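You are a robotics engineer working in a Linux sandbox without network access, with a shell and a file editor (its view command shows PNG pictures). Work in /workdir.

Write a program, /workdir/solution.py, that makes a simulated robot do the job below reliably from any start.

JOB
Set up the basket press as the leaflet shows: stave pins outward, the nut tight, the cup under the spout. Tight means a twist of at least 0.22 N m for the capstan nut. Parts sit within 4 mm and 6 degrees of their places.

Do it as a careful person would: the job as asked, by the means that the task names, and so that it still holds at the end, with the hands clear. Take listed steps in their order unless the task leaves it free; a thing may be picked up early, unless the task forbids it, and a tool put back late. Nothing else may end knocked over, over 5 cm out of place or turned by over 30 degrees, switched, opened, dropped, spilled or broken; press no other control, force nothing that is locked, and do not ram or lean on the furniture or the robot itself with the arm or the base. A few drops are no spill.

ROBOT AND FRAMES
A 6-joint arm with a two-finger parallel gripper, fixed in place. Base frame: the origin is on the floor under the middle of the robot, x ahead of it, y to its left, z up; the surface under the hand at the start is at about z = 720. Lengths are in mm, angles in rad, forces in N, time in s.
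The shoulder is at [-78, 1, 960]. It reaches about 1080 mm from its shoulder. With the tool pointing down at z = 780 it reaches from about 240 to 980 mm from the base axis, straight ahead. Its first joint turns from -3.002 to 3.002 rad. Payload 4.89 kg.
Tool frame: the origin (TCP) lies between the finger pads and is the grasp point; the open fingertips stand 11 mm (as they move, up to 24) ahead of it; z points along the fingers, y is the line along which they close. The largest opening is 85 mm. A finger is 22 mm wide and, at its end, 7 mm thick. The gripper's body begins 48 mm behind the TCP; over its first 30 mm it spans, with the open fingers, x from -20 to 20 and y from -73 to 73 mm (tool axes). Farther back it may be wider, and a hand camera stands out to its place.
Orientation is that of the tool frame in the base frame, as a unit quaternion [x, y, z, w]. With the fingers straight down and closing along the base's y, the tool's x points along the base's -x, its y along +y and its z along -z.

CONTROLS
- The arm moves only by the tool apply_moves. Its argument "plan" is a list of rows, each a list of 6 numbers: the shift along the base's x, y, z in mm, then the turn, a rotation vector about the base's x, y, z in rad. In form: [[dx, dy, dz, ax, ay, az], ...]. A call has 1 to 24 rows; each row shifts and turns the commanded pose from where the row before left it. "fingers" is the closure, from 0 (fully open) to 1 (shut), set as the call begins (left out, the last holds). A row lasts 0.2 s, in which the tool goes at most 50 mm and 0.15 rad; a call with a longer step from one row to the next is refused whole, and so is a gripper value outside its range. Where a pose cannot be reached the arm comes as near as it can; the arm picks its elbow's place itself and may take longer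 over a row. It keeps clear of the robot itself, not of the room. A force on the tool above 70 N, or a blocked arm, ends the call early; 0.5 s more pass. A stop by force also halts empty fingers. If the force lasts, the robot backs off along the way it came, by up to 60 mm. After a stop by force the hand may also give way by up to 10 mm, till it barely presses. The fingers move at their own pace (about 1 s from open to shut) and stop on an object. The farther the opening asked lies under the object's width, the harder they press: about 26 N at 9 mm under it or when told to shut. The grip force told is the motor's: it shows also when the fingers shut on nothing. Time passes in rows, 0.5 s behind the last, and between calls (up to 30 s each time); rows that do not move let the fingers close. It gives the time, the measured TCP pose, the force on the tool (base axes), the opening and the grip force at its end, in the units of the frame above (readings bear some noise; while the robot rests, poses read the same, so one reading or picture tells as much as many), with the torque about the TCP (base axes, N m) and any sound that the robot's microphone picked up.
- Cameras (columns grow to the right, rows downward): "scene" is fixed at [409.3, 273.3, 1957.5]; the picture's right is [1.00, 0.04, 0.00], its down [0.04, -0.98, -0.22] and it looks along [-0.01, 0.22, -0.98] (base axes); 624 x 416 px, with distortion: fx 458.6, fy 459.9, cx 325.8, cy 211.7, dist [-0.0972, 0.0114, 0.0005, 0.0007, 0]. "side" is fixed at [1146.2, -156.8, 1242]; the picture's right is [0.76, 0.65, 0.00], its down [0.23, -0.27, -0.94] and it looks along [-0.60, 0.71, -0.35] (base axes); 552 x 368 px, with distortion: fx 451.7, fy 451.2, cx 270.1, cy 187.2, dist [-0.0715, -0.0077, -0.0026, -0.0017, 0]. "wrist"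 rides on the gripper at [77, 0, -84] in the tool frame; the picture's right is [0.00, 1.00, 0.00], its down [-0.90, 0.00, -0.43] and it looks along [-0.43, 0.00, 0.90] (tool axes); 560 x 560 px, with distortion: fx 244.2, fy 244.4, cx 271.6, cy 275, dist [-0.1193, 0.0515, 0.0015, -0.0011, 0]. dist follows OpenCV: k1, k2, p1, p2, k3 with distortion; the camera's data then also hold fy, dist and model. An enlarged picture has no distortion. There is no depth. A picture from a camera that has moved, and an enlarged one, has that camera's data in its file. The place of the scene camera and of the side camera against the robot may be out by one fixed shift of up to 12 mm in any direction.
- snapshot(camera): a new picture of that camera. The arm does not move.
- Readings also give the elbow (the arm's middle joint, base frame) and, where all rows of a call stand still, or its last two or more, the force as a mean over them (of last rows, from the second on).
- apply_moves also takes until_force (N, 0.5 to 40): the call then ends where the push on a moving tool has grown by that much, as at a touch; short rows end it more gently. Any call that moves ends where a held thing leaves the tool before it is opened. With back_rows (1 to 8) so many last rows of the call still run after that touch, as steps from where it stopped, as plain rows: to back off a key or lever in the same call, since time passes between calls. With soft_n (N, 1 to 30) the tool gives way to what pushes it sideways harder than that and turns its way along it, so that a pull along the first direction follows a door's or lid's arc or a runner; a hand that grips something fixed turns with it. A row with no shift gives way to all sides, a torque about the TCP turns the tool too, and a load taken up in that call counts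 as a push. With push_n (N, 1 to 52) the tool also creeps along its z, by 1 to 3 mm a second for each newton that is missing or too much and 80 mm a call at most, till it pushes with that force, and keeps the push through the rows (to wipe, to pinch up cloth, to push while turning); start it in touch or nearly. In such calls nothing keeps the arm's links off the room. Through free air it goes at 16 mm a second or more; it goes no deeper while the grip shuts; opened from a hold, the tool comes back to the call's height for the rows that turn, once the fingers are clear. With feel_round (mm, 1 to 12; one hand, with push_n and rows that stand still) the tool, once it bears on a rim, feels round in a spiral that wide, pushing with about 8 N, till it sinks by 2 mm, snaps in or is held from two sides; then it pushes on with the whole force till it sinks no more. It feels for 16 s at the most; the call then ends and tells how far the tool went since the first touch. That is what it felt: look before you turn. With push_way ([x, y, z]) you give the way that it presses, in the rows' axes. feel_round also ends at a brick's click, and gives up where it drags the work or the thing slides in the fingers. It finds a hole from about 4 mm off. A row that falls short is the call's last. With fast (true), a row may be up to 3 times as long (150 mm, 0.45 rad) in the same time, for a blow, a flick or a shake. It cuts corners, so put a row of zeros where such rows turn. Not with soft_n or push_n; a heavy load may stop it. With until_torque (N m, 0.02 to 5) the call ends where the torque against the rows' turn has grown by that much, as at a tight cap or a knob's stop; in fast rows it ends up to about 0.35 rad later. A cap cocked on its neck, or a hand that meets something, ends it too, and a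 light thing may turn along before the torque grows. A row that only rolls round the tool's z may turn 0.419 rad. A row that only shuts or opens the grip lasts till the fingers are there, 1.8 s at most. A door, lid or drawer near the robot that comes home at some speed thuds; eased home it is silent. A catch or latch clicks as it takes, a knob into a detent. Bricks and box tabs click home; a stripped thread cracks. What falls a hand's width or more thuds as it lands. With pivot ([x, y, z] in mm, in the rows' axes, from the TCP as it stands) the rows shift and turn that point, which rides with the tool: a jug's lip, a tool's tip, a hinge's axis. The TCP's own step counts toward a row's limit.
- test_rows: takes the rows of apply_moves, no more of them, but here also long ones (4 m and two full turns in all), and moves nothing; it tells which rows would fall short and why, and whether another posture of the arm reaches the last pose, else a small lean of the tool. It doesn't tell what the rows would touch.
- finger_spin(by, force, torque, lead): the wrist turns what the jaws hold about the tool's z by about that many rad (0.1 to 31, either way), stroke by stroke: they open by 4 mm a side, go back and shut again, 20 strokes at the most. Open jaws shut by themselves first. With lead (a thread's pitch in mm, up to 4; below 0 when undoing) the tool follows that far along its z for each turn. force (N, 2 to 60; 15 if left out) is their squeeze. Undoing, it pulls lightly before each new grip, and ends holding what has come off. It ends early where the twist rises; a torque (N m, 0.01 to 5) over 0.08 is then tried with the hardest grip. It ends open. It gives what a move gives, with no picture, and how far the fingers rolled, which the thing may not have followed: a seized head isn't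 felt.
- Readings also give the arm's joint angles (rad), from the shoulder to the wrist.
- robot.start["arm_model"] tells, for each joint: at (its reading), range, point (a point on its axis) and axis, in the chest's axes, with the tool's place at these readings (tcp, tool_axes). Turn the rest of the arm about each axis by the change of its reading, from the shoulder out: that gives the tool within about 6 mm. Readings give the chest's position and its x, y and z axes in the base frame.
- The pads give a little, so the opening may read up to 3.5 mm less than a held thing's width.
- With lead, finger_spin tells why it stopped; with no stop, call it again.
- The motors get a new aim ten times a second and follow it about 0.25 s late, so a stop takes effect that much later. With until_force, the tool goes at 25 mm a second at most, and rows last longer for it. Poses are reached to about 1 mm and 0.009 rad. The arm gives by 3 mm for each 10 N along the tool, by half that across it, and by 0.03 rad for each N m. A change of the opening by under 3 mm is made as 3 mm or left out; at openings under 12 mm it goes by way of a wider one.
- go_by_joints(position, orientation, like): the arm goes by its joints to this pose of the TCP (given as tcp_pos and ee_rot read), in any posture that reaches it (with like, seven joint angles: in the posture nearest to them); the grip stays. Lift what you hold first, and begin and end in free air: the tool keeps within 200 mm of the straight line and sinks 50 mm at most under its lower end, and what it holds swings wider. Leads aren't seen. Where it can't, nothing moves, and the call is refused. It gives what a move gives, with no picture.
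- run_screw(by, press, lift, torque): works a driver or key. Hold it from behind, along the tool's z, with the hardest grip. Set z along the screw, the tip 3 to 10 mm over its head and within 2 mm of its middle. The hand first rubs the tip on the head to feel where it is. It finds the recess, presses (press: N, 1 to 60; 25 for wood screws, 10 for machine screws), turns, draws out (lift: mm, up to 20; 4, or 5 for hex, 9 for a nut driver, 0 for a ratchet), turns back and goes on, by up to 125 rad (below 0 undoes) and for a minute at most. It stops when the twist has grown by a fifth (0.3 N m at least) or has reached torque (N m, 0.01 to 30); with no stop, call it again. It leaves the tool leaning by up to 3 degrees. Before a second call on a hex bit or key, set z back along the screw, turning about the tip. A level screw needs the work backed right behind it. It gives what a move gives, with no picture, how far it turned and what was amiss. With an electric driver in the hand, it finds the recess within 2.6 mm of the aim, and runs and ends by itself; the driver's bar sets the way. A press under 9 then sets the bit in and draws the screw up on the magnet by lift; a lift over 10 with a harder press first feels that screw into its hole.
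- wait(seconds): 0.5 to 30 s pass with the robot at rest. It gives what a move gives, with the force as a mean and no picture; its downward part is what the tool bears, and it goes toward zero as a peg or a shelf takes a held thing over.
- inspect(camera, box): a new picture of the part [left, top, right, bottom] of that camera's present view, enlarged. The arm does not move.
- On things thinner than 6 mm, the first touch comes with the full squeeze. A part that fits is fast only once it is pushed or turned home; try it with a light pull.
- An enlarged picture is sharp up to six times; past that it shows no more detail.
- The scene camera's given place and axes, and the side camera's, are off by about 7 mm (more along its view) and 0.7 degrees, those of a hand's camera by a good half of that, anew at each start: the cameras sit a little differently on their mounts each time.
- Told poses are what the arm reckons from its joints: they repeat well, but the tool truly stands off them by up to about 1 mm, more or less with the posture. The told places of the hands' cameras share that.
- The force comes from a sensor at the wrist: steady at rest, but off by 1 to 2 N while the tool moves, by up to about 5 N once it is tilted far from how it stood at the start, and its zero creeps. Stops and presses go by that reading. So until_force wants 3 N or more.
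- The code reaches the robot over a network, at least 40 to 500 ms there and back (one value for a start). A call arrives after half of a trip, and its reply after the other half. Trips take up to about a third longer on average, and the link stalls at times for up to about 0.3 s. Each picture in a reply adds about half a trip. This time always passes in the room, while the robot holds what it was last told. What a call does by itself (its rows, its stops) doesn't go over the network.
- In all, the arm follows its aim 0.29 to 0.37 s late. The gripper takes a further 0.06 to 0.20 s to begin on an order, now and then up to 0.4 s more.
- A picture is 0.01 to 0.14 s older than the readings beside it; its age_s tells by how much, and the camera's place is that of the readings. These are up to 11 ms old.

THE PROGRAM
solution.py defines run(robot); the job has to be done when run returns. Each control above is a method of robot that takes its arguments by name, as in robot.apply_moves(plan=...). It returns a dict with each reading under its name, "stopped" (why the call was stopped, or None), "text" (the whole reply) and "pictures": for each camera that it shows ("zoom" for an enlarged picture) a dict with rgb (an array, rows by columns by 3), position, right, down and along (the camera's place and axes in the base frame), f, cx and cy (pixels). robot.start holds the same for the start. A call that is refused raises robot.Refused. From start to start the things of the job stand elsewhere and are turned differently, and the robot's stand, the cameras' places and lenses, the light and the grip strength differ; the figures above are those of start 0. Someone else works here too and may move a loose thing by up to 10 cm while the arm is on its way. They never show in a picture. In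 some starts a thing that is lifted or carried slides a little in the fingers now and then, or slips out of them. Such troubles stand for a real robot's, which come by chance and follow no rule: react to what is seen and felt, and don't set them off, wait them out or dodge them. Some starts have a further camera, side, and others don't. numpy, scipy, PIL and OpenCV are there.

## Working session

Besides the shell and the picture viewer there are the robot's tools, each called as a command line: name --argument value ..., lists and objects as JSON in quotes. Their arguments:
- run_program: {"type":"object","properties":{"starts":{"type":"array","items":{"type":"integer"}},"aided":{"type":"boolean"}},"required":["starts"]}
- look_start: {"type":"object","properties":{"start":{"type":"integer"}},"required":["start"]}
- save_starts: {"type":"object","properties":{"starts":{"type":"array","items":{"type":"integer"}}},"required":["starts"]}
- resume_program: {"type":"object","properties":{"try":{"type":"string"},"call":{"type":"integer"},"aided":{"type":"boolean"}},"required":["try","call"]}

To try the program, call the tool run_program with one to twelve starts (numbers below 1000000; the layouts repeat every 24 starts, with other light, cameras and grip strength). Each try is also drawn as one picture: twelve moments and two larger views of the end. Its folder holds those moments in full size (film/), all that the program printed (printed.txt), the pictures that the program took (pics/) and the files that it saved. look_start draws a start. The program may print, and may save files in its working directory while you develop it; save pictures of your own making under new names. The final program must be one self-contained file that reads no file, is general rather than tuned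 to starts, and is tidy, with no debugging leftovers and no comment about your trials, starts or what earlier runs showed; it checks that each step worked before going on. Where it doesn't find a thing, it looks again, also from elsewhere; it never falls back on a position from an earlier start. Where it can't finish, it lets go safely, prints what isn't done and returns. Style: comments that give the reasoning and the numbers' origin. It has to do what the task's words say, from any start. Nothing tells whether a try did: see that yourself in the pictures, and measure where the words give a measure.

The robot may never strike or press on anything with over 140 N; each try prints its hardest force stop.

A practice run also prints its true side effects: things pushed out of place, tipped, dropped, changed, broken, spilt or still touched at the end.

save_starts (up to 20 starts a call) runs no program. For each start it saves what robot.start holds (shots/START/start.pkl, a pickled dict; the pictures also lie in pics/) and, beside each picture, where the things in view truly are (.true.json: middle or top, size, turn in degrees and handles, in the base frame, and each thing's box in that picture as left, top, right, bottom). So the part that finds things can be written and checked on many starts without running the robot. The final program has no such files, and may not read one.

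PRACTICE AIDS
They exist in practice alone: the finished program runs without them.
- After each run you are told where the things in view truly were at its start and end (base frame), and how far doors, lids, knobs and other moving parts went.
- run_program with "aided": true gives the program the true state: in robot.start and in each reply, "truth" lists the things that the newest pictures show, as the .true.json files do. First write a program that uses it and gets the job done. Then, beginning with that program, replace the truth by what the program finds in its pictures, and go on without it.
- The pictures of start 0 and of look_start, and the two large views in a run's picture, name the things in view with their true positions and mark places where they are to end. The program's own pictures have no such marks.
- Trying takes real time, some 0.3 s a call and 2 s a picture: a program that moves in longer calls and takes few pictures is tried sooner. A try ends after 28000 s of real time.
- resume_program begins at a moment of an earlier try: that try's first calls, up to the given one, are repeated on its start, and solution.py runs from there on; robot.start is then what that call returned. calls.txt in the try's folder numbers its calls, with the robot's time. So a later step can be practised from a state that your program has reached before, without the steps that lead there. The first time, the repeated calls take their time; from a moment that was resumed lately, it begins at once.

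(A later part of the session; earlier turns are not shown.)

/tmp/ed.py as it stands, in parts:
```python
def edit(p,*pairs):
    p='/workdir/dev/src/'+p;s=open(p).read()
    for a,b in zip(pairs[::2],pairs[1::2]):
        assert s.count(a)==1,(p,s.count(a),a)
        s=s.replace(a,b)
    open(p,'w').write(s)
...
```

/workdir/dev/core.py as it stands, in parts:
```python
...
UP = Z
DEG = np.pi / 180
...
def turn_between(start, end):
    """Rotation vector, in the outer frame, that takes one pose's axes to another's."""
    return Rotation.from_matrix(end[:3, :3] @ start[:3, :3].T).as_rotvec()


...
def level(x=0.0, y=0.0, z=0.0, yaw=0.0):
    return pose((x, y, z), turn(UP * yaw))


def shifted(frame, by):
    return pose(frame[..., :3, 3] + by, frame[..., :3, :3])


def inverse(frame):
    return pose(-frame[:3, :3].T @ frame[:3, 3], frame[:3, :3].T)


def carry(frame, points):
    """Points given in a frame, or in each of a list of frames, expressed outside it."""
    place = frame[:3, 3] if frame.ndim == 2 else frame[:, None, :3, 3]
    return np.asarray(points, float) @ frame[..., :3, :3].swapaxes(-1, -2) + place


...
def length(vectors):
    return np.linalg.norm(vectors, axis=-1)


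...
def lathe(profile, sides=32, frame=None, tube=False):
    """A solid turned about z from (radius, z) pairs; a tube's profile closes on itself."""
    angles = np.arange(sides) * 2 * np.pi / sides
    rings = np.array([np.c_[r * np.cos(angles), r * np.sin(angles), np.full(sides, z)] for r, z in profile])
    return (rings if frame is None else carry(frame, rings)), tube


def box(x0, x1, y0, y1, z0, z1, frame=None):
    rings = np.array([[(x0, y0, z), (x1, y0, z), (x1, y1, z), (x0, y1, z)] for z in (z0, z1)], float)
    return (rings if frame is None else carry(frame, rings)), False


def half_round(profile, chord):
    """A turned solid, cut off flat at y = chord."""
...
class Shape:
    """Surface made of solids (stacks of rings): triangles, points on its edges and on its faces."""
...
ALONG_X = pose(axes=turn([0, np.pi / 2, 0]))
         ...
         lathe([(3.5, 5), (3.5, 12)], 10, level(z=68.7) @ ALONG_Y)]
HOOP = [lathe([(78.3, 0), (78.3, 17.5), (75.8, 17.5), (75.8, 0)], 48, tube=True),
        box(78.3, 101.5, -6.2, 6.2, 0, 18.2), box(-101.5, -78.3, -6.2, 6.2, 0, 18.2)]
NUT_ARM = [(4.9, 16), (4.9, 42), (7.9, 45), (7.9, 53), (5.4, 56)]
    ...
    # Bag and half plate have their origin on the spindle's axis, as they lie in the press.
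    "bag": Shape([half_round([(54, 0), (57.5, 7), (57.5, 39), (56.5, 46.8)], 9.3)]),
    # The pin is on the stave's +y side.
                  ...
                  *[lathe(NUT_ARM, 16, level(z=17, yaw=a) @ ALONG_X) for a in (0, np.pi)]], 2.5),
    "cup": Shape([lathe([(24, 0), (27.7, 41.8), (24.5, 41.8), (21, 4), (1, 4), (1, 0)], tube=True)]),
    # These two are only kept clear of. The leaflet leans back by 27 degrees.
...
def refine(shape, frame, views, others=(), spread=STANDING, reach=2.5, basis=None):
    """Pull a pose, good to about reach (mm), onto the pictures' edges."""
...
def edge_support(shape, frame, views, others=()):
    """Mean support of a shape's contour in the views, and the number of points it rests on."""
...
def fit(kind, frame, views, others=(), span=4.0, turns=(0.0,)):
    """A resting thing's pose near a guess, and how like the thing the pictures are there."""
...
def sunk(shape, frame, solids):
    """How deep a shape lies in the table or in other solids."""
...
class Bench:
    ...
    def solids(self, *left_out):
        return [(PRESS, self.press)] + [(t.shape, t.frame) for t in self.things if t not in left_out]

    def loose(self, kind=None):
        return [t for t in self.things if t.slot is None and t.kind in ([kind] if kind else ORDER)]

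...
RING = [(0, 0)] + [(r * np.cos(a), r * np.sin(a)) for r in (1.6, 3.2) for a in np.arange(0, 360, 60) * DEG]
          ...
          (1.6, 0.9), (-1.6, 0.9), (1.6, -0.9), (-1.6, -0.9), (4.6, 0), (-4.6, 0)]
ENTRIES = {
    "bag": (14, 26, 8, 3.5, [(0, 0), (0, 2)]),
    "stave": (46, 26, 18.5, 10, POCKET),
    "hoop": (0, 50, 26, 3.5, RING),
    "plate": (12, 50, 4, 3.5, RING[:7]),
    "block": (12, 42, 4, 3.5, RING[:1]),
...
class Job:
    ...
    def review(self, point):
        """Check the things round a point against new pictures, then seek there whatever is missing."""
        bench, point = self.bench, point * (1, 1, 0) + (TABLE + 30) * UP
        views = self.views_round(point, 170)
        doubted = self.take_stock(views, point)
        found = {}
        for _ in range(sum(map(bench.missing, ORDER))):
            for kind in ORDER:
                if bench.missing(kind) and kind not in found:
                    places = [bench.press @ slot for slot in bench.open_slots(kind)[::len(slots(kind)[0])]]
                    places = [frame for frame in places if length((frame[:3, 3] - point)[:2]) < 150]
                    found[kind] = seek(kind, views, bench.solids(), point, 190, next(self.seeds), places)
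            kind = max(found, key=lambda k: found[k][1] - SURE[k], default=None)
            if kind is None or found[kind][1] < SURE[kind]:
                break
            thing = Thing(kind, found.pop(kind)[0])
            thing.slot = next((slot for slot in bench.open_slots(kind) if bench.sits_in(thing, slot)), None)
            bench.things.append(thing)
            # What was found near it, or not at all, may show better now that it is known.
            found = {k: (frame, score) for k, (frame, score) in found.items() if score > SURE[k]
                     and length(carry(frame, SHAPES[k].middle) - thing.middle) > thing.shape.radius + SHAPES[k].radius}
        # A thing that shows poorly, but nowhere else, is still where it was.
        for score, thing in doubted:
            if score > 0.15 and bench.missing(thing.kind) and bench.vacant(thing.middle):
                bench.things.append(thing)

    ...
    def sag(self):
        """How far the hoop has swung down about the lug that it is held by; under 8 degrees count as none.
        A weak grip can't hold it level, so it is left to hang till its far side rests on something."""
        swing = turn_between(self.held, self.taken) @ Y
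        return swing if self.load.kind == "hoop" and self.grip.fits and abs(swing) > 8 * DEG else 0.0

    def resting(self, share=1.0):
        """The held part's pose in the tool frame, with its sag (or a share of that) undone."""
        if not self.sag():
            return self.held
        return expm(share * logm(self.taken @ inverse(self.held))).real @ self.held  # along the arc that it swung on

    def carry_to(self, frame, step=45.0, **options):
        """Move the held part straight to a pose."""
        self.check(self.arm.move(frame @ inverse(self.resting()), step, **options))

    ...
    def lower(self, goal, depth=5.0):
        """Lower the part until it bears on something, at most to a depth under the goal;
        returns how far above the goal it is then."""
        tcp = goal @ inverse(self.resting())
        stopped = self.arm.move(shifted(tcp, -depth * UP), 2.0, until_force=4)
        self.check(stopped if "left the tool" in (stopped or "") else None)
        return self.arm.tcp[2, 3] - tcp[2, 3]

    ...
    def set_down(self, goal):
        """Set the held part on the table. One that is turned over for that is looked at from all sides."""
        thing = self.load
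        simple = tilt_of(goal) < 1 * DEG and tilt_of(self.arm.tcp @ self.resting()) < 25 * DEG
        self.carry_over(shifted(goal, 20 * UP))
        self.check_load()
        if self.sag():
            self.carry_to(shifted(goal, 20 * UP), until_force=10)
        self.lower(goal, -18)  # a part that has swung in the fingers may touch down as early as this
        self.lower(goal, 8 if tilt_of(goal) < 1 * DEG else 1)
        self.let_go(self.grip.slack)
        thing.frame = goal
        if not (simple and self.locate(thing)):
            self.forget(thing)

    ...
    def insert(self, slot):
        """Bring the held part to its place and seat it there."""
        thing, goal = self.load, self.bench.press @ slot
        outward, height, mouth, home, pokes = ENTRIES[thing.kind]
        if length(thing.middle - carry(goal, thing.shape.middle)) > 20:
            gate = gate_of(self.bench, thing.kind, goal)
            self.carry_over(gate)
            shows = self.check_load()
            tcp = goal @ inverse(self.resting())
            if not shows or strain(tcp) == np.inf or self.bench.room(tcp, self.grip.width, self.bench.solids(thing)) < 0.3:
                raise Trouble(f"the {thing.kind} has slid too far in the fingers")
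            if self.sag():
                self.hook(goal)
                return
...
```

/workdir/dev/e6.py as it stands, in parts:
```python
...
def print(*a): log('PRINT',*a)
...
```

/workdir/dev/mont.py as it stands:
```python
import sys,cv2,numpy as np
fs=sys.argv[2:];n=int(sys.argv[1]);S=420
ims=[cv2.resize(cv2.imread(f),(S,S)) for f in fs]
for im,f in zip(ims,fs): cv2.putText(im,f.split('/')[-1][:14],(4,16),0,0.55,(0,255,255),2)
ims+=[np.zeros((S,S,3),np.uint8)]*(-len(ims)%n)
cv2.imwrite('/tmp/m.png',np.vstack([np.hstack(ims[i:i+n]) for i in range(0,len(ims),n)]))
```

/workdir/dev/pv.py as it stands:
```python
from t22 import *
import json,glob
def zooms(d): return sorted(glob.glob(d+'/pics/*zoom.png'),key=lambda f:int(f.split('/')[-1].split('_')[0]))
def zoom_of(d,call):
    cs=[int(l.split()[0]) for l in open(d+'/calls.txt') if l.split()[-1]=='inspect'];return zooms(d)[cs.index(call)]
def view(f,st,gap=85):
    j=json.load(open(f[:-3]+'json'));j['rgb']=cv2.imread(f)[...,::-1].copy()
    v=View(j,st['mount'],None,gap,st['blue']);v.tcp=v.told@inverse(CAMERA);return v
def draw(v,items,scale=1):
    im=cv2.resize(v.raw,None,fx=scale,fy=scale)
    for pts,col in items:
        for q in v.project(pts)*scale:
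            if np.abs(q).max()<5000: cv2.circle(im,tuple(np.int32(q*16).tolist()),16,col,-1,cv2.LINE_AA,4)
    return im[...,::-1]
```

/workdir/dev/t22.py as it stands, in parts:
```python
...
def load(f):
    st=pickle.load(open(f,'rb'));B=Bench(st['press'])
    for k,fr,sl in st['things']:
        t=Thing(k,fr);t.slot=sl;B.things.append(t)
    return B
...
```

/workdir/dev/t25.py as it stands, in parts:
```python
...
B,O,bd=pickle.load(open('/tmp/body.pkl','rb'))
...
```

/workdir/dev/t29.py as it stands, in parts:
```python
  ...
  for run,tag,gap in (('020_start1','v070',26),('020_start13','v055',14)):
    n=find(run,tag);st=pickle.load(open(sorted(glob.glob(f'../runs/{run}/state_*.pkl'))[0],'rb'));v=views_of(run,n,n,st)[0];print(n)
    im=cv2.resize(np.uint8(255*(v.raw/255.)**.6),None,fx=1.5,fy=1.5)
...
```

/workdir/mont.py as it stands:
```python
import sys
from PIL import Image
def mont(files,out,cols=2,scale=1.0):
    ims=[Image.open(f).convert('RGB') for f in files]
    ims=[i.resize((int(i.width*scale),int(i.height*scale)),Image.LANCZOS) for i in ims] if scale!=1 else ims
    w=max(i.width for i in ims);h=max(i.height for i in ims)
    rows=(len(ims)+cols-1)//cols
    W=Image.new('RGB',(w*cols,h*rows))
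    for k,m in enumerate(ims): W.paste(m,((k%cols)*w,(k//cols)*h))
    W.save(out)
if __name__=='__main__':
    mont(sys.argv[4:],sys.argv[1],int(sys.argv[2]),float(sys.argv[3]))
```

```bash
cd /workdir; grep -a -A32 "call 667" runs/035_start40/log.txt | cut -c1-200; grep -a -B3 -A12 "the hardest\|force on the tool\|blocked" runs/035_start32/log.txt | cut -c1-300 | head -60
```

```text
[1265] REVIEW [-24.27 -27.85 210.2 ] call 667
[1295] STEP plate call 684 t 1433.6 MB 398
[1299] PICK plate [-190.35 -145.29   14.05] tilt 0 lean 15 pad [20.78 28.15 26.9 ] w 15.5 31.5 call 684
[1306]    fit plate moved [-0.18 -0.71 -0.   -0.   -0.   -0.16] score 0.80 v093
[1312]      rows t=1455 3 0 {} -> [-191.01 -120.6    40.9 ] F [-0.59 -0.02  0.  ] T [-0.04, -0.05, -0.01] gap 16.0 
[1313]    taken sup 0.61
[1314]   INSERT [  0.   0. 140.] 180 call 693
[1323]    load ok [-0.05 -0.65  0.06 -0.11  0.   -0.1 ] sup 0.63 v094
[1328]      rows t=1469 1 None {'until_force': 4} -> [-23.21 -29.05 210.2 ] F [-1.6  0.9  0.4] T [-0.17, -0.22, -0.02] gap 16.0 stopped in row 1: touch
[1328] PRINT Trying again: the hand met something on its way.
[1331]    load ok [-0.05  0.68 -0.25  0.5   0.   -0.11] sup 0.67 v095
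[1331]   SETDOWN [-157.79 -136.37    0.  ] tilt 0 call 701
[1341]    load ok [ 0.11 -0.54 -0.07  0.15  0.    0.22] sup 0.69 v096
[1343]    lower 17.3 F [-0.5 -0.2 -0.6]
[1346]      rows t=1484 13 None {'until_force': 4} -> [-191.79 -120.39   41.1 ] F [-0.5  0.1 -0.2] T [-0.06, -0.06, -0.01] gap 16.0 stopped in row 12: touch
[1346]    lower 0.2 F [-0.5  0.1 -0.2]
[1350]    fit plate moved [ 0.03 -0.18 -0.   -0.   -0.   -0.1 ] score 0.79 v097
[1350] REVIEW [-23.21 -29.05 210.2 ] call 710
[1386] STEP plate call 727 t 1537.6 MB 398
[1390] PICK plate [-190.25 -144.72   14.05] tilt 0 lean 15 pad [20.78 28.15 26.9 ] w 15.5 31.5 call 727
[1397]    fit plate moved [-0.35 -0.7   0.   -0.    0.   -0.03] score 0.80 v098
[1403]      rows t=1559 3 0 {} -> [-190.52 -119.82   40.9 ] F [-0.56  0.02 -0.25] T [-0.02, -0.08, -0.02] gap 16.0 
[1404]    taken sup 0.60
[1405]   INSERT [  0.   0. 140.] 180 call 736
[1414]    load ok [-0.09  0.31  0.02 -0.04 -0.   -0.18] sup 0.64 v099
[1421]    load ok [-0.13 -0.45  0.08 -0.17 -0.   -0.26] sup 0.58 v100
[1422]    press [-0.31 -0.09  0.16]
[1425]    lower 6.6 F [-1.   1.2 -0.2]
[1426]      rows t=1578 6 None {'until_force': 4} -> [-24.34 -28.48 180.9 ] F [-1.8  1.2  0.8] T [-0.15, -0.24, -0.01] gap 16.0 stopped in row 6: touch
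[1426]    lower -0.2 F [-1.8  1.2  0.8]
[1431]    fit plate moved [-0.77 -0.09  0.   -0.   -0.    0.18] score 0.80 v101
[1431] STEP block call 751 t 1583.4 MB 398
[1436] PICK block [  14.69 -146.2    15.1 ] tilt 0 lean 8 pad [-28.   0.  18.] w 25.8 41.8 call 751
[1042]      rows t=1141 3 0 {} -> [ 135.34 -135.99   32.7 ] F [-0.36  0.16  0.47] T [-0.03, -0.05, 0.0] gap 25.9 
[1043]    taken sup 0.74
[1044]   INSERT [-22.  -0. 168.] -90 call 565
[1048]      rows t=1146 24 None {} -> [197.15 -77.41  65.2 ] F [-0.5 -0.4 -0.6] T [0.02, -0.07, 0.02] gap 0.0 stops so far: 1, the hardest at 70 N | stopped in row 10: the force on the tool passed its limit at 70 N (the readings are from after the stop); the commanded pose is now the measured one
[1048] PRINT Trying again: the block has left the fingers.
[1048] REVIEW [217.28 -97.96  45.78] call 566
[1072]    seek block [ 213.62 -104.13   21.05] tilt 10 score 0.76 v071
[1072] STEP block call 580 t 1172.4 MB 400
[1076] PICK block [ 213.62 -104.13   21.05] tilt 10 lean 7 pad [28.  0. 18.] w 25.8 41.8 call 580
[1089]      rows t=1194 3 0 {} -> [196.44 -82.41  41.6 ] F [ 0.14 -0.11  0.34] T [-0.04, 0.01, 0.0] gap 25.9 stops so far: 1, the hardest at 70 N
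[1090]    taken sup 0.82
[1091]   INSERT [-22.  -0. 168.] -90 call 587
[1101]    load ok [ 0.   -0.03 -0.    0.07  0.    0.05] sup 0.67 v072
[1107]    load ok [-0.    0.03 -0.    0.14 -0.   -0.23] sup 0.72 v073
[1108]    press [0.17 0.01 0.05]
[1111]    lower 6.6 F [-0.4 -0.6 -0.1]
[1112]      rows t=1214 6 None {'until_force': 4} -> [-21.56 -29.69 200.1 ] F [-0.5 -0.6  0.2] T [0.05, -0.07, 0.0] gap 25.9 stops so far: 1, the hardest at 70 N | stopped in row 6: touch
[1112]    lower -0.1 F [-0.5 -0.6  0.2]
[1117]    fit block moved [-2.    0.19 -0.   -0.    0.    0.43] score 0.72 v074
[1117] STEP block call 602 t 1219.4 MB 400
[1121] PICK block [  87.09 -186.12   15.1 ] tilt 0 lean 8 pad [-28.   0.  18.] w 25.8 41.8 call 602
[1125]    fit block moved [ 0.69 -0.84 -0.    0.    0.    0.13] score 0.90 v075
[1131]      rows t=1236 3 0 {} -> [  90.48 -215.5    31.4 ] F [-0.05 -0.44  0.38] T [0.03, 0.0, 0.01] gap 0.0 stops so far: 1, the hardest at 70 N
[1134] PRINT Trying again: the block isn't between the fingers as planned.
[1134] REVIEW [  87.85 -185.34   15.1 ] call 611
[1160]    seek block [ 139.2  -170.24   15.1 ] tilt 0 score 0.84 v076
[1160] STEP block call 626 t 1273.2 MB 400
[1164] PICK block [ 139.2  -170.24   15.1 ] tilt 0 lean 7 pad [-28.   0.  18.] w 25.8 41.8 call 626
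[1172]    fit block moved [ 0.73 -0.16 -0.    0.    0.    0.09] score 0.86 v077
[1179]      rows t=1297 3 0 {} -> [ 136.92 -142.09   31.9 ] F [0.02 0.61 0.52] T [-0.15, -0.03, 0.01] gap 25.9 stops so far: 1, the hardest at 70 N
[1180]    taken sup 0.69
[1181]   INSERT [ 22.   0. 168.] -90 call 634
[1188]    load ok [ 0.   -0.05  0.   -0.11 -0.    0.26] sup 0.73 v078
[1194]    load ok [-0.   -0.15 -0.    0.04 -0.   -0.06] sup 0.66 v079
[1195]    press [ 0.01 -0.22  0.01]
[1197]    lower 6.8 F [-1.3 -0.4  0. ]
[1200]      rows t=1315 6 None {'until_force': 4} -> [ 22.45  28.93 200.1 ] F [-0.4 -0.7  0.3] T [0.09, -0.01, -0.03] gap 25.9 stops so far: 1, the hardest at 70 N | stopped in row 6: touch
[1200]    lower 0.2 F [-0.4 -0.7  0.3]
[1204]    fit block moved [-0.14  0.05  0.   -0.    0.    0.03] score 0.64 v080
[1204] STEP disc call 648 t 1320.2 MB 400
[1205] PICK disc [-529.44  203.72   10.  ] tilt 0 lean 0 pad [ 0.  0. 20.] w 31 47 call 648
[1210]    fit disc moved [ 0.22  0.42 -0.    0.    0.    3.55] score 0.61 v081
[1217]      rows t=1339 3 0 {} -> [-529.51  204.39   32.9 ] F [-0.79 -0.14 -0.02] T [-0.02, -0.07, 0.02] gap 30.5 stops so far: 1, the hardest at 70 N
[1218]    taken sup 0.69
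[1220]   INSERT [  0.  -0. 198.] 45 call 657
[1231]    load ok [ 0.1  -0.03 -0.    0.03  0.11 -0.02] sup 0.66 v082
[1234]    load ok [ 0.29 -0.08  0.   -0.03 -0.11 -0.  ] sup 0.55 v083
[1235]    press [ 0.06 -0.28 -0.13]
[1238]    lower 39.4 F [-0.3 -0.5 -0.6]
[1244]      rows t=1362 23 None {'until_force': 4} -> [ -0.4   -0.13 231.4 ] F [ 0.1  0.  -1.6] T [-0.04, 0.02, 0.0] gap 30.5 stops so far: 1, the hardest at 70 N | stopped in row 23: touch
[1244]    lower 0.6 F [ 0.1  0.  -1.6]
[1248]    fit disc moved [-0.48  0.44  0.   -0.    0.    4.9 ] score 0.52 v084
[1248] STEP nut call 671 t 1366.7 MB 400
[1248] PICK nut [-445.83   92.16   13.5 ] tilt 0 lean 0 pad [ 0.  0. 21.] w 32 48 call 671
[1252]    fit nut moved [-0.12 -0.29 -0.    0.   -0.    0.02] score 0.66 v085
[1257]      rows t=1381 3 0 {} -> [-445.13   91.63   34.3 ] F [ 0.06 -0.56  0.32] T [0.06, 0.07, 0.0] gap 32.1 stops so far: 1, the hardest at 70 N
[1258]    taken sup 0.73
[1259]   INSERT [  0.  -0. 217.] 75 call 679
[1268]    load ok [ 0.   -0.29  0.   -0.03 -0.    0.02] sup 0.57 v086
[1271]    load ok [ 0.    0.55  0.    0.03 -0.   -0.  ] sup 0.60 v087
```

```bash
cd /workdir/dev; cat t22.py; cat > t37.py <<'EOF'
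from pv import *
d='../runs/035_start34'
st=pickle.load(open(d+'/state_0741_cup.pkl','rb'))
cs=[int(l.split()[0]) for l in open(d+'/calls.txt') if l.split()[-1]=='inspect']
print([c for c in cs if c>735])
ims=[cv2.resize(cv2.imread(zoom_of(d,c)),(700,700)) for c in [c for c in cs if c>741][1:3]]
cv2.imwrite('/tmp/m.png',np.hstack(ims))
EOF
python3 t37.py
```

```text
import sys,pickle,time
from core import *
np.set_printoptions(suppress=True,precision=2,linewidth=200)
def load(f):
    st=pickle.load(open(f,'rb'));B=Bench(st['press'])
    for k,fr,sl in st['things']:
        t=Thing(k,fr);t.slot=sl;B.things.append(t)
    return B
if __name__=='__main__':
  for f,kind in (('../runs/019_start3/state_0076_bag.pkl','bag'),('../runs/019_start1/state_0511_block.pkl','block')):
    B=load(f);P=B.press
    print(f,'press',P[:3,3],yaw_of(P)/DEG,'r',length(P[:2,3]-SHOULDER[:2]))
    for t in B.things:
        if t.kind==kind: print(' ',t.kind,(inverse(P)@t.frame)[:3,3],yaw_of(inverse(P)@t.frame)/DEG,t.slot is not None)
    things=B.loose(kind);goals=[P@s for s in B.open_slots(kind)]
    options=[g for g in grips(kind) if g.fits]
    places=grip_costs(goals,options);picks=grip_costs([t.frame for t in things],options)
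    gates=np.array([shifted(gate_of(B,kind,g),40*UP) for g in goals])
    print(' finite places',np.isfinite(places).sum(1),'picks',np.isfinite(picks).sum(1))
    rows=[]
    for k,g in enumerate(goals):
        for j,gr in enumerate(options):
            if np.isfinite(places[k,j]) and gr.sound and gr.wide-gr.width>10:
                tcp=g@gr.local
                rows.append((min(B.room(shifted(tcp,b*way_in(tcp)),gr.slack,B.solids(*things)) for b in (0,20,50)),reachable(gates[k]@gr.local),lean_of(tcp)/DEG,places[k,j],picks[0,j],*gr.local[:3,3],gr.width))
    rows=np.array(rows,float);rows=rows[np.argsort(-rows[:,0])]
    print(len(rows));print(rows[:12])
[743, 748, 752, 756, 757, 758, 765, 768, 770, 772, 774, 776, 778, 780]
```

View /tmp/m.png

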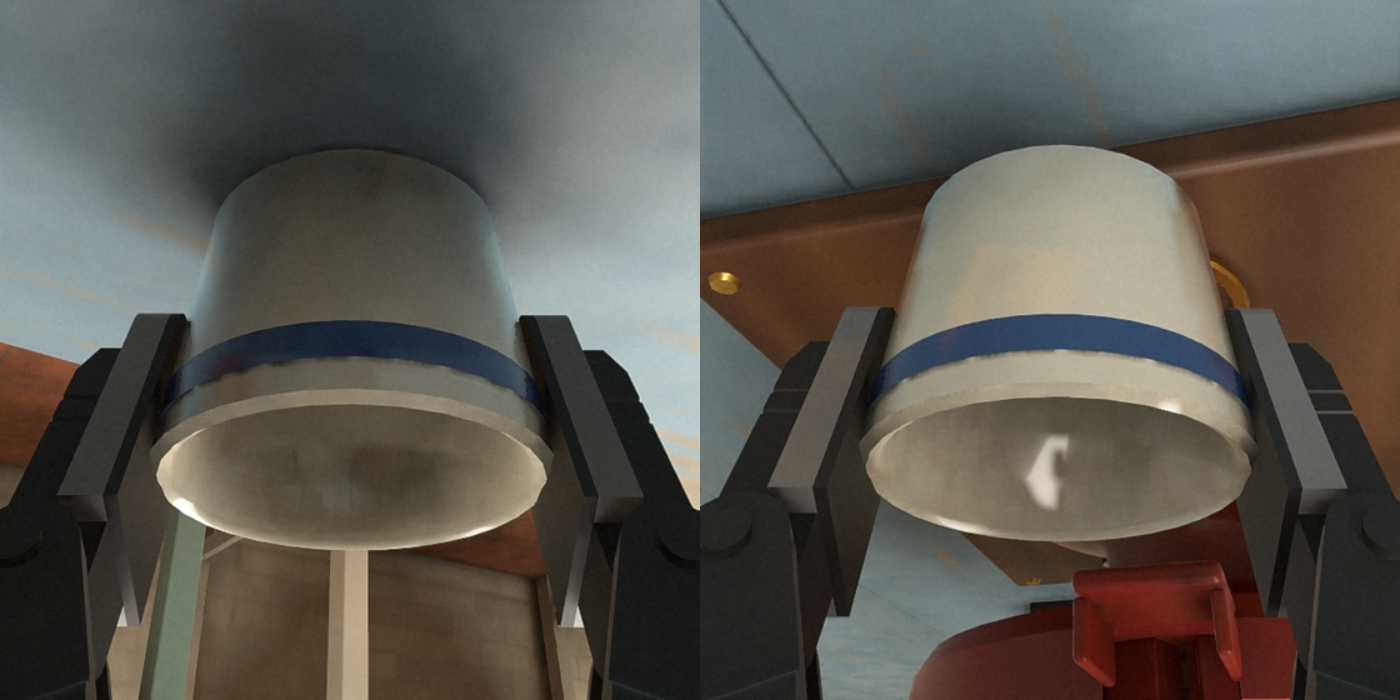

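```bash
cd /workdir/dev; cat > t38.py <<'EOF'
from pv import *
data=[]
for s in (24,31,33,34,39):
    d='../runs/035_start%d'%s
    f=sorted(glob.glob(d+'/state_*_cup.pkl'))[-1];st=pickle.load(open(f,'rb'));B=load(f)
    g=sorted(glob.glob(d+'/state_*_final.pkl'))[-1];B2=load(g);c2=pickle.load(open(g,'rb'))['call']
    cs=[int(l.split()[0]) for l in open(d+'/calls.txt') if l.split()[-1]=='inspect']
    after=[c for c in cs if c>st['call']]
    cup=B.loose('cup')[0];cup2=[t for t in B2.things if t.kind=='cup'][0]
    v=[view(zoom_of(d,after[0]),st,70),view(zoom_of(d,after[1]),st,53)]
    fr=fit('cup',cup.frame,v[:1],B.solids(cup))[0]
    data.append((v[:1],fr,B.solids(cup)));data.append((v[1:],fr,B.solids(cup)))
    data.append(([view(zoom_of(d,c2),st,68)],cup2.frame,B2.solids(cup2)))
def score(p,show=False):
    r0,z1,r1,z2,r2,H,r3,r4=p
    sh=Shape([lathe([(r0,0),(r1,z1),(r2,z2),(r3,H),(r4,H),(21,4),(1,4),(1,0)],tube=True)],1.5)
    out=[]
    for v,fr,o in data:
        f=refine(sh,fr,v,o,reach=1.2);out.append(edge_support(sh,f,v,o)[0])
    if show: print(np.round(out,2))
    return np.mean(out)
p=np.array([23.9,1.5,24.1,40.3,27.6,41.8,27.4,24.5]);best=score(p,True);print(best)
for step in (0.8,0.4):
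  for rep in range(2):
    for i in (0,2,4,6,7,5,3,1):
        for sg in (-1,1):
            q=p.copy();q[i]+=sg*step;sc=score(q)
            if sc>best+0.001: p,best=q,sc;break
    print(p,best,flush=True)
score(p,True)
EOF
time python3 t38.py
```

```text
[0.67 0.51 0.68 0.63 0.56 0.7  0.7  0.64 0.71 0.63 0.62 0.62 0.59 0.35 0.62]
0.6138354979232283
[23.1  1.5 24.1 40.3 27.6 41.8 28.2 24.5] 0.6676141695152834
[23.1  1.5 24.1 40.3 27.6 41.8 28.2 24.5] 0.6676141695152834
[23.5  1.5 24.1 40.7 27.6 42.2 27.8 24.5] 0.7291849434466263
[23.1  1.5 24.1 40.7 27.6 42.2 27.8 24.5] 0.7375597150361497
[0.86 0.6  0.83 0.77 0.65 0.83 0.83 0.67 0.87 0.79 0.6  0.62 0.77 0.54 0.82]
real	0m15.641s
user	0m30.537s
sys	0m0.079s
```

```bash
cd /workdir/dev; cat > t38.py <<'EOF'
from pv import *
import sys
kind=sys.argv[1]
GAP={'cup':(70,53,68),'hoop':(30,14,19),'disc':(47,31,36),'nut':(48,32,37),'bag':(64,48,53),'plate':(31,16,21),'block':(42,26,31),'stave':(26,10,15)}[kind]
data=[]
for d in sorted(glob.glob('../runs/035_start*'))+sorted(glob.glob('../runs/030_start*'))[:3]:
    fs=sorted(glob.glob(d+'/state_*.pkl'));ks=[i for i,f in enumerate(fs) if f.endswith(kind+'.pkl')]
    i=ks[-1];f,g=fs[i],fs[i+1]
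    if 'review' in g: continue
    st=pickle.load(open(f,'rb'));B=load(f);B2=load(g);c2=pickle.load(open(g,'rb'))['call']
    cs=[int(l.split()[0]) for l in open(d+'/calls.txt') if l.split()[-1]=='inspect']
    after=[c for c in cs if c>st['call']]
    k=[j for j,t in enumerate(B.things) if t.kind==kind and t.slot is None][0]
    t,t2=B.things[k],B2.things[k]
    v=[view(zoom_of(d,after[0]),st,GAP[0]),view(zoom_of(d,after[1]),st,GAP[1])]
    fr=fit(kind,t.frame,v[:1],B.solids(t),4,np.array([-4,0,4])*DEG)[0]
    data.append((v[:1],fr,B.solids(t)));data.append((v[1:],fr,B.solids(t)))
    if kind!='nut': data.append(([view(zoom_of(d,c2),st,GAP[2])],t2.frame,B2.solids(t2)))
def cup(r0,z1,r1,z2,r2,H,r3,r4,r5,z5): return [lathe([(r0,0),(r1,z1),(r2,z2),(r3,H),(r4,H),(r5,z5),(21,4),(1,4),(1,0)],tube=True)]
def hoop(ro,ri,h,lx,ly,lh): return [lathe([(ro,0),(ro,h),(ri,h),(ri,0)],48,tube=True),box(ro,lx,-ly,ly,0,lh),box(-lx,-ro,-ly,ly,0,lh)]
def disc(R,h,R2,h2,r,h3,h4,r2,H,ri): return [lathe([(R,0),(R,h),(R2,h2),(r,h3),(r,h4),(r2,H),(ri,H),(ri,0)],tube=True)]
def nut(R,h,r2,H,ri,z,a,x1,b,x2,x3,c,x4): return [lathe([(R,0),(R,h),(r2,H),(ri,H),(ri,0)],tube=True),*[lathe([(a,16),(a,x1),(b,x2),(b,x3),(c,x4)],16,level(z=z,yaw=y)@ALONG_X) for y in (0,np.pi)]]
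def plate(R,h,c,x,y0,y1,H): return [half_round([(R,0),(R,h)],c),box(-x,x,y0,y1,h,H)]
def block(x,y,z): return [box(-x,x,-y,y,0,z)]
def bag(r0,r1,z1,z2,r3,H,c): return [half_round([(r0,0),(r1,z1),(r1,z2),(r3,H)],c)]
P={'cup':[23.1,1.5,24.1,40.7,27.7,42.2,27.6,24.7,24.5,41],'hoop':[78.3,75.8,17.5,101.5,6.2,18.2],'disc':[30,6.5,29.5,7.1,15.5,9,18.5,14,20,6.9],
'nut':[16,25,14,27,6.3,17,4.9,42,7.9,45,53,5.4,56],'plate':[58.4,12.1,8.3,39.7,20.4,35.9,28.1],'block':[44.9,12.9,30.2],'bag':[54,57.5,7,39,56.5,46.8,9.3]}
def score(p,show=False):
    sh=Shape(globals()[kind](*p),1.5);out=[]
    for v,fr,o in data:
        f=refine(sh,fr,v,o,reach=1.2);out.append(edge_support(sh,f,v,o)[0])
    if show: print(np.round(out,2))
    return np.mean(out)
p=np.array(P[kind],float);best=score(p,True);print(kind,best)
for step in ((1.6,0.8) if kind=='bag' else ())+(0.6,0.3):
  for rep in range(2):
    for i in range(len(p)):
        for sg in (-1,1):
            q=p.copy();q[i]+=sg*step;sc=score(q)
            if sc>best+0.003: p,best=q,sc;break
print(p,best,flush=True)
score(p,True)
EOF
export OMP_NUM_THREADS=1 OPENBLAS_NUM_THREADS=1; (for k in cup hoop disc block; do python3 t38.py $k; done > /tmp/a.txt 2>&1 &) ; for k in nut plate bag; do python3 t38.py $k; done > /tmp/b.txt 2>&1; sleep 20; cat /tmp/a.txt /tmp/b.txt
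```

```text
[0.85 0.58 0.83 0.78 0.67 0.82 0.86 0.71 0.82 0.83 0.67 0.86 0.78 0.57 0.59 0.77 0.52 0.82 0.85 0.59 0.81 0.83 0.55 0.84 0.87 0.61 0.85 0.87 0.7  0.84 0.86 0.73 0.84]
cup 0.7570501352995218
[23.1  1.2 24.1 40.7 27.7 42.2 27.6 24.7 24.5 41. ] 0.765488556403105
[0.86 0.59 0.84 0.78 0.69 0.82 0.85 0.72 0.81 0.84 0.69 0.86 0.78 0.59 0.59 0.77 0.54 0.82 0.85 0.62 0.8  0.83 0.6  0.84 0.87 0.63 0.84 0.87 0.76 0.84 0.86 0.77 0.84]
[0.62 0.57 0.76 0.75 0.76 0.7  0.62 0.61 0.69 0.66 0.61 0.77 0.63 0.4  0.77 0.51 0.55 0.56 0.67 0.42 0.81 0.69 0.5  0.82 0.77 0.73 0.76 0.61 0.63 0.59]
hoop 0.6506495654375268
[ 78.3  75.8  18.1 101.5   6.8  17.6] 0.6823085087435233
[0.66 0.5  0.79 0.75 0.77 0.77 0.65 0.57 0.74 0.66 0.7  0.8  0.61 0.61 0.79 0.52 0.52 0.64 0.69 0.55 0.84 0.71 0.63 0.84 0.76 0.71 0.8  0.61 0.59 0.68]
[0.65 0.64 0.58 0.65 0.62 0.54 0.58 0.61 0.43 0.66 0.64 0.44 0.56 0.53 0.5  0.55 0.46 0.38 0.51 0.51 0.43 0.49 0.55 0.54 0.65 0.6  0.53 0.56 0.57 0.61 0.57 0.61 0.57]
disc 0.5550520441601896
[30.   7.1 30.1  7.1 15.5  9.  18.5 14.  20.   6.9] 0.6385485370227458
[0.67 0.67 0.77 0.63 0.52 0.68 0.55 0.54 0.68 0.7  0.64 0.66 0.6  0.64 0.64 0.55 0.59 0.63 0.54 0.59 0.66 0.54 0.6  0.72 0.73 0.67 0.76 0.6  0.63 0.78 0.6  0.61 0.67]
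[0.8  0.77 0.76 0.72 0.8  0.74 0.82 0.74 0.76 0.68 0.75 0.72 0.7  0.64 0.76 0.74 0.77 0.75 0.81 0.78 0.76 0.69]
nut 0.7477295009578316
[16.  25.  14.  26.4  6.6 17.   4.9 42.   7.9 45.  53.3  5.4 56. ] 0.7619086851925541
[0.81 0.78 0.78 0.73 0.81 0.75 0.82 0.76 0.77 0.69 0.78 0.73 0.7  0.65 0.78 0.76 0.78 0.77 0.84 0.79 0.78 0.7 ]
[0.87 0.71 0.85 0.86 0.69 0.82 0.85 0.72 0.87 0.89 0.72 0.86 0.83 0.71 0.85 0.85 0.68 0.85 0.79 0.44 0.79 0.88 0.76 0.86 0.89 0.76 0.84 0.89 0.76 0.88 0.86 0.71 0.86]
plate 0.8010700569612108
[58.4 12.4  8.3 39.7 20.4 36.2 28.1] 0.8083303906462461
[0.87 0.77 0.86 0.84 0.76 0.83 0.82 0.75 0.88 0.89 0.74 0.86 0.82 0.77 0.86 0.83 0.72 0.86 0.77 0.47 0.77 0.84 0.77 0.86 0.86 0.78 0.84 0.88 0.79 0.88 0.85 0.71 0.87]
[0.72 0.41 0.67 0.61 0.37 0.64 0.73 0.6  0.63 0.66 0.24 0.64 0.65 0.43 0.7  0.83 0.74 0.79 0.66 0.51 0.61 0.72 0.35 0.64 0.65 0.42 0.63 0.66 0.42 0.64 0.71 0.52 0.64]
bag 0.6017054264194742
[50.8 57.5 10.2 39.  56.5 46.8  9.3] 0.6771713202239562
[0.79 0.5  0.78 0.7  0.47 0.73 0.81 0.6  0.75 0.73 0.49 0.66 0.74 0.47 0.77 0.83 0.74 0.79 0.71 0.43 0.72 0.78 0.49 0.75 0.75 0.45 0.76 0.77 0.52 0.76 0.8  0.54 0.75]
```

```bash
cd /workdir/dev; cat src/47_hunt.py; python3 mont.py 3 ../runs/035_start40/v06[578]*.jpg
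```

```text
class Hunt:
    """Seeks a part that may lie anyhow. Many poses are drawn where the pictures show its colour
    and nothing known accounts for it; each then climbs towards a better fit, and the best stay."""

    SHRINK = 2  # the pictures are read at half their size, about 1.2 mm a pixel

    def __init__(self, kind, views, solids, seed=0):
        self.kind, self.shape, self.views = kind, SHAPES[kind], views
        self.chance = np.random.default_rng(seed)
        self.depths, self.colours = zip(*(self._evidence(view, solids) for view in views))
        self.grains = [self._strange_edges(view, solids, depth) for view, depth in zip(views, self.depths)]

    def _evidence(self, view, solids):
        """How far each pixel sees before it meets something known, and what it says for the kind:
        from -1 for another colour to 1 for its own colour where that is not to be expected."""
        size = view.size // self.SHRINK
        match = cv2.resize(tint_match(view.hue, self.kind), size, interpolation=cv2.INTER_AREA)
        expected = cv2.resize(tint_match(view.hue, "table"), size, interpolation=cv2.INTER_AREA)
        depth = np.full_like(match, 1e4)
        clouds = [carry(frame, shape.cloud) for shape, frame in solids] + [carry(view.tcp, hand_at(round(view.gap)).skin)]
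        for points in clouds:
            ranges = carry(inverse(view.camera), points)[:, 2]
            pixels = np.int32(view.project(points) / self.SHRINK)
            keep = (ranges > 20) & ((pixels >= 0) & (pixels < size)).all(1)
            if keep.any():
                own = np.full_like(depth, 1e4)
                np.minimum.at(own, (pixels[keep, 1], pixels[keep, 0]), ranges[keep])
                spot = np.ones((2 * int(view.focal[0] / self.SHRINK * 3 / np.median(ranges[keep]) + 0.5) + 1,) * 2)
                own = cv2.erode(own, spot)
                # A known thing's colour is judged from its pixels some way round.
                shown = np.float32(own < depth)
                usual = cv2.blur(match * shown, (75, 75)) / (cv2.blur(shown, (75, 75)) + 1e-6)
                expected, depth = np.where(shown > 0, np.minimum(1, 1.5 * usual), expected), np.minimum(depth, own)
        return depth, (match * (2 - expected) - 1) * (self.kind in TINTS)

    def _strange_edges(self, view, solids, depth):
        """A view's edges, less those of the known things."""
        strange = np.ones(view.grain.shape[:2], np.float32)
        for shape, frame in solids:
            outline = Outline(view, shape, frame)
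            if len(outline.points):
                seen = carry(inverse(view.camera) @ frame, outline.points)
                shown = seen[:, 2] < View.read(depth, view.project(carry(frame, outline.points)) / self.SHRINK) + 15
                ends = outline.points[shown, None] + outline.tangents[shown, None] * [[-2.5], [2.5]]
                cv2.polylines(strange, list(np.int32(view.project(carry(frame, ends)).round())), False, 0, 3)
        return cv2.resize(view.grain * strange[..., None], depth.shape[::-1], interpolation=cv2.INTER_AREA)

    def _maps(self, blur):
        return [np.dstack([depth, cv2.GaussianBlur(colour, (0, 0), blur / 2), blur ** 0.7 * cv2.GaussianBlur(grain, (0, 0), blur)])
                for depth, colour, grain in zip(self.depths, self.colours, self.grains)]

    def _read(self, view, image, seen):
        """An image's values at points in the camera's frame; 0 where something known hides them."""
        flat = seen[..., :2] / np.maximum(seen[..., 2:], 1)
        values = View.read(image, (flat * np.float32(view.focal) + np.float32(view.centre - 0.5)) / self.SHRINK)
        return values[..., 1:] * (seen[..., 2:] < values[..., :1] - 1)

    def score(self, frames, maps, count):
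        """How well each pose fits, judged by a count of the points on its faces and edges."""
        if len(frames) > 30000:
            return np.concatenate([self.score(half, maps, count) for half in np.array_split(frames, 2)])
        shape = self.shape
        faces = self.chance.permutation(len(shape.face))[:count]
        edges = self.chance.permutation(np.flatnonzero(shape.crease))[:count]
        face, normal, edge, tangent, beside = (np.float32(v) for v in (
            shape.face[faces], shape.normal[faces], shape.edge[edges], shape.tangent[edges], shape.beside[edges]))
        area, lines = np.zeros((2, len(frames)))
        for view, image in zip(self.views, maps):
            to_camera = np.float32(inverse(view.camera) @ frames)
            axes, place = to_camera[:, :3, :3].swapaxes(1, 2), to_camera[:, None, :3, 3]
            sight = -unit(np.float32(shape.middle) + (axes * place).sum(2))  # towards the camera, in the part's frame
            area += (self._read(view, image, face @ axes + place)[..., 0] * np.maximum(0, sight @ normal.T)).mean(1)
            seen, along = edge @ axes + place, tangent @ axes
            x, y = (along[..., k] - seen[..., k] / np.maximum(seen[..., 2], 1) * along[..., 2] for k in (0, 1))
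            values = self._read(view, image, seen)
            support = (values[..., 1] * (y * y - x * x) - values[..., 2] * 2 * x * y) / (np.hypot(x, y) + 0.05)
            lines += (support * (np.maximum(sight @ beside[:, 0].T, sight @ beside[:, 1].T) > 0)).mean(1)
        return (2 * area + lines) / len(maps)

    def _on_table(self, frames):
        return shifted(frames, np.outer(np.maximum(0, TABLE - (frames[:, 2, :3] @ self.shape.hull.T).min(1) - frames[:, 2, 3]), UP))

    def draw(self, point, reach, count):
        """Poses that have a point of an edge where the views agree on an edge and on the colour."""
        steps = np.arange(-reach, reach, 3.0)
        cells = np.stack(np.meshgrid(point[0] + steps, point[1] + steps, TABLE + np.arange(6, SPINDLE_TOP, 4.0)), -1)
        cells, votes = cells.reshape(len(steps), -1, 3), 0
        for view, image in zip(self.views, self._maps(1.0)):
            values = self._read(view, image, np.float32(carry(inverse(view.camera), cells)))
            votes += np.minimum(values[..., 0] + 0.6, 1) * np.minimum(length(values[..., 1:]) + 0.1, 0.6)
        odds = np.float64(np.maximum(votes.ravel(), 0)) ** 5 + 1e-9
        cells = cells.reshape(-1, 3)[self.chance.choice(len(odds), count, p=odds / odds.sum())]
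        # A third are turned anyhow, a third as they would rest on the table, a third stand nearly upright.
        axes = Rotation.random(count, self.chance).as_matrix()
        spins = turn(np.outer(self.chance.uniform(0, 2 * np.pi, count // 3), UP))
        axes[1::3] = spins @ self.chance.choice([facing_down(way) for way in [-Z, *RESTS[self.kind]]], count // 3)
        axes[2::3] = spins @ turn(self.chance.normal(0, 0.2, (count // 3, 3)))
        edges = self.chance.choice(self.shape.edge[self.shape.crease], count)
        return self._on_table(pose(cells - (axes @ edges[..., None])[..., 0], axes))

    def best(self, point, reach):
        """The few poses that fit best within a reach of a point."""
        frames, middle = self.draw(point, reach, 30000 * round(1 + (self.shape.radius / 60) ** 3)), self.shape.middle
        for keep, stride, blur, count in ((1500, 9, 4, 24), (500, 6, 3, 32), (200, 4, 2.2, 40), (80, 2.5, 1.5, 60), (30, 1.5, 1, 90)):
            maps = self._maps(blur)
            frames = frames[np.argsort(-self.score(frames, maps, count))]
            frames = self.distinct(frames, stride)[:keep]
            for _ in range(3):
                tries = 6 + 600 // keep
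                jumps = self.chance.normal(0, stride / 2, (2, tries, len(frames), 3)) * (np.arange(tries) > 0)[:, None, None]
                axes = frames[:, :3, :3] @ turn((jumps[0] / self.shape.arms).reshape(-1, 3)).reshape(tries, -1, 3, 3)
                tried = self._on_table(pose(carry(frames, [middle])[:, 0] + jumps[1] - axes @ middle, axes).reshape(-1, 4, 4))
                scores = self.score(tried, maps, count).reshape(tries, -1)
                frames = tried.reshape(tries, -1, 4, 4)[scores.argmax(0), np.arange(len(frames))]
        return self.distinct(frames[np.argsort(-scores.max(0))], 8.0)[:3]

    def distinct(self, frames, apart):
        """Of poses that fill much the same space, the first."""
        spread = frames[:, :3, :3] @ np.diag(self.shape.face.std(0)) @ frames[:, :3, :3].swapaxes(1, 2)
        marks = np.c_[carry(frames, [self.shape.middle])[:, 0], spread[:, [0, 1, 2, 0, 0, 1], [0, 1, 2, 1, 2, 2]]]
        return frames[np.sort(np.unique(np.round(marks / apart), axis=0, return_index=True)[1])]


def flip(axis, height, angle=np.pi):
    return level(z=height) @ pose(axes=turn(axis * angle)) @ level(z=-height)


# Turns that leave a part's bulk much where it was; only its small features tell them apart.
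FLIPS = {"stave": [flip(X, 49), flip(Y, 49), flip(Z, 49)], "plate": [flip(Y, 6)], "block": [flip(X, 15.1, np.pi / 2)],
         "disc": [flip(X, 3.5)], "nut": [flip(X, 17), flip(X, 13.5), flip(X, 17, np.pi / 2), flip(X, 17, -np.pi / 2)],
         "cup": [flip(X, 21)]}


def sunk(shape, frame, solids):
    """How deep a shape lies in the table or in other solids."""
    points = carry(frame, shape.edge)
    depth = TABLE - points[:, 2].min()
    for other, place in solids:
        if length(carry(place, other.middle) - carry(frame, shape.middle)) < other.radius + shape.radius:
            local = carry(inverse(place), points)
            apart, nearest = KDTree(other.face).query(local, 3)
            under = ((other.face[nearest] - local[:, None]) * other.normal[nearest]).sum(2).min(1)
            depth = max(depth, np.sort(np.where(under > apart[:, 0] - 2.5, under, 0))[-3])
    return depth


def unlikely(kind, frame, solids):
    """What speaks against a pose, on the scale of a likeness: that a known thing of the kind is there
    already, that it lies in something solid, or that it rests on nothing."""
    shape, points = SHAPES[kind], carry(frame, SHAPES[kind].edge)
    if any(other is shape and length(carry(place, shape.middle) - carry(frame, shape.middle)) < 8 for other, place in solids):
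        return 1.0
    afloat = points[:, 2].min() - TABLE
    for other, place in solids:
        near = length(carry(place, other.middle) - carry(frame, shape.middle)) < other.radius + shape.radius
        if near and other is not SHAPES["leaflet"]:  # which is too steep to lie on
            afloat = min(afloat, KDTree(carry(place, other.cloud)).query(points)[0].min())
    if kind == "stave":  # the racks have slots for it, which their shape leaves out
        solids = [solid for solid in solids if solid[0] is not SHAPES["rack"]]
    return 0.06 * max(0, sunk(shape, frame, solids) - 1) + np.clip(0.02 * (afloat - 5), 0, 0.5)


def seek(kind, views, solids, point, reach, seed, guesses=()):
    """The likeliest pose of a part that may lie anyhow, or near one of the guesses, and its likeness."""
    shape, found = SHAPES[kind], []
    hunted = Hunt(kind, views, solids, seed).best(point, reach)
    for frame in [*guesses, *(guess @ change for guess in hunted for change in [np.eye(4), *FLIPS.get(kind, [])])]:
        frame = refine(shape, frame, views, solids, FREE, 3.5)
        if kind == "hoop":
            frame = on_lugs(frame, views, solids, 90)
        frame = refine(shape, frame, views, solids, FREE, 2.0)
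        score = likeness(kind, frame, views, solids) - unlikely(kind, frame, solids)
        found.append((score + (0.5 * pin_evidence(frame, views, solids) if kind == "stave" else 0), score, frame))
    _, score, frame = max(found, key=lambda entry: entry[0])
    if kind in ("bag", "hoop", "block") and tilt_of(frame) > np.pi / 2:  # these are the same either way up
        frame = frame @ flip(Y, shape.middle[2])
    askew = max(tilt_of(frame) / DEG, abs(frame[2, 3] - TABLE))
    if askew < 7:  # it may well stand flat on the table
        flat = refine(shape, level(*frame[:2, 3], TABLE, yaw_of(frame)), views, solids)
        if askew < 3 or likeness(kind, flat, views, solids) > score - 0.05:
            frame = flat
    return frame, score
```

View /tmp/m.png

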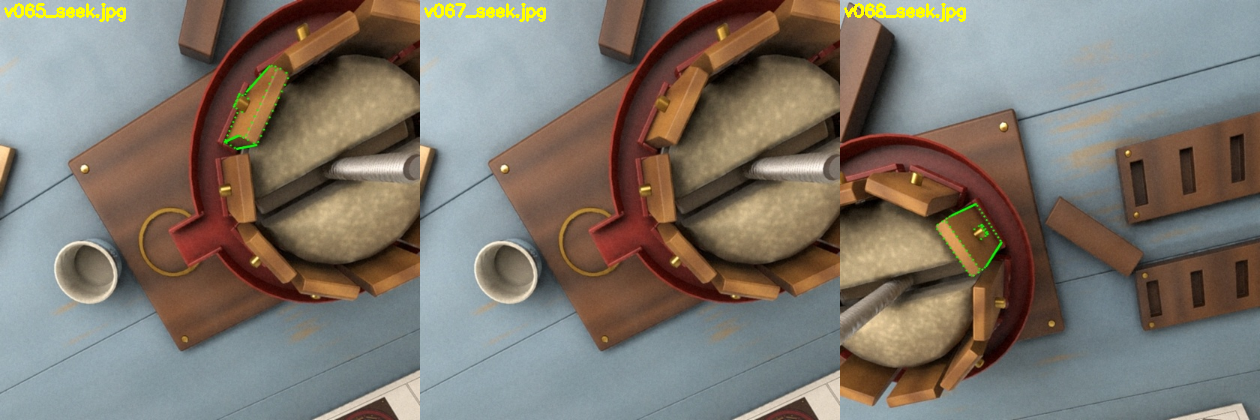

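```bash
cd /workdir/dev; cat > /tmp/e.py <<'EOF'
import sys; sys.path.insert(0,'/tmp')
from ed import *
edit('20_models.py','''HOOP = [lathe([(78.3, 0), (78.3, 17.5), (75.8, 17.5), (75.8, 0)], 48, tube=True),
        box(78.3, 101.5, -6.2, 6.2, 0, 18.2), box(-101.5, -78.3, -6.2, 6.2, 0, 18.2)]''',
'''HOOP = [lathe([(78.3, 0), (78.3, 18), (75.8, 18), (75.8, 0)], 48, tube=True),
        box(78.3, 101.5, -6.8, 6.8, 0, 18), box(-101.5, -78.3, -6.8, 6.8, 0, 18)]''',
'[(54, 0), (57.5, 7), (57.5, 39), (56.5, 46.8)]','[(51, 0), (57.5, 10), (57.5, 39), (56.5, 46.8)]',
'''    "cup": Shape([lathe([(24, 0), (27.7, 41.8), (24.5, 41.8), (21, 4), (1, 4), (1, 0)], tube=True)]),''',
'''    "cup": Shape([lathe([(23.1, 0), (24.1, 1.3), (27.7, 40.7), (27.7, 42.2), (24.6, 42.2), (21, 4), (1, 4), (1, 0)],
                        tube=True)]),''')
edit('50_plan.py','''    "plate": (12, 50, 4, 3.5, RING[:7]),''',
'''    "plate": (12, 50, 30.5, 3.5, BASKET),''',
'''ENTRIES = {
''','''# A half plate has 3.5 mm to the staves and 2.3 to the spindle; a stave may lean in by 5.
BASKET = [(0, -0.5), (0, -1.6), (2, -1.5), (-2, -1.5), (3.5, -1), (-3.5, -1)]
ENTRIES = {
''')
edit('60_job.py','''        if not self.sag():
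            return self.held
        return expm(share * logm(self.taken @ inverse(self.held))).real @ self.held  # along the arc that it swung on
''','''        if self.sag():
            return expm(share * logm(self.taken @ inverse(self.held))).real @ self.held  # along the arc of its swing
        if self.load.kind == "hoop" and length(turn_between(self.taken, self.held)) < 2.5 * DEG:
            # The camera sees only half the ring, and may misplace it by 3 mm. It can only have sunk.
            return shifted(self.taken, (self.held - self.taken)[2, 3] * Z)
        return self.held
''','''        if length(thing.middle - carry(goal, thing.shape.middle)) > 20:
            gate =''','''        off = thing.middle - carry(goal, thing.shape.middle)
        if length(off) < 20 and off[2] < mouth - 5:  # it is in its opening already, only askew
            self.carry_to(shifted(goal, off[2] * UP), until_force=15)
            if self.lower(goal) < home:
                return
        if length(off) > 20:
            gate =''','''length((frame[:3, 3] - point)[:2]) < 150]''','''length((frame[:3, 3] - point)[:2]) < 210]''')
EOF
python3 /tmp/e.py; python3 build.py; python3 lint.py core.py | grep -v "unused local"; awk 'length>130{print FILENAME":"FNR": "length}' src/*.py; grep -n "long" lint.py
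```

```text
unused globals ['ALONG_X', 'NUT_ARM']
no attr self.__dict__ 530
unused methods []
long lines [1041, 1073, 1096, 1104, 1143, 1273, 1505, 1533, 1679, 1682, 1722, 1798, 2260]
src/47_hunt.py:49: 131
src/47_hunt.py:81: 132
src/47_hunt.py:104: 134
src/50_plan.py:503: 134
src/50_plan.py:506: 135
src/60_job.py:34: 147
src/60_job.py:572: 135
20:print('long lines',[i+1 for i,l in enumerate(src.split('\n')) if len(l)>125][:40])
```

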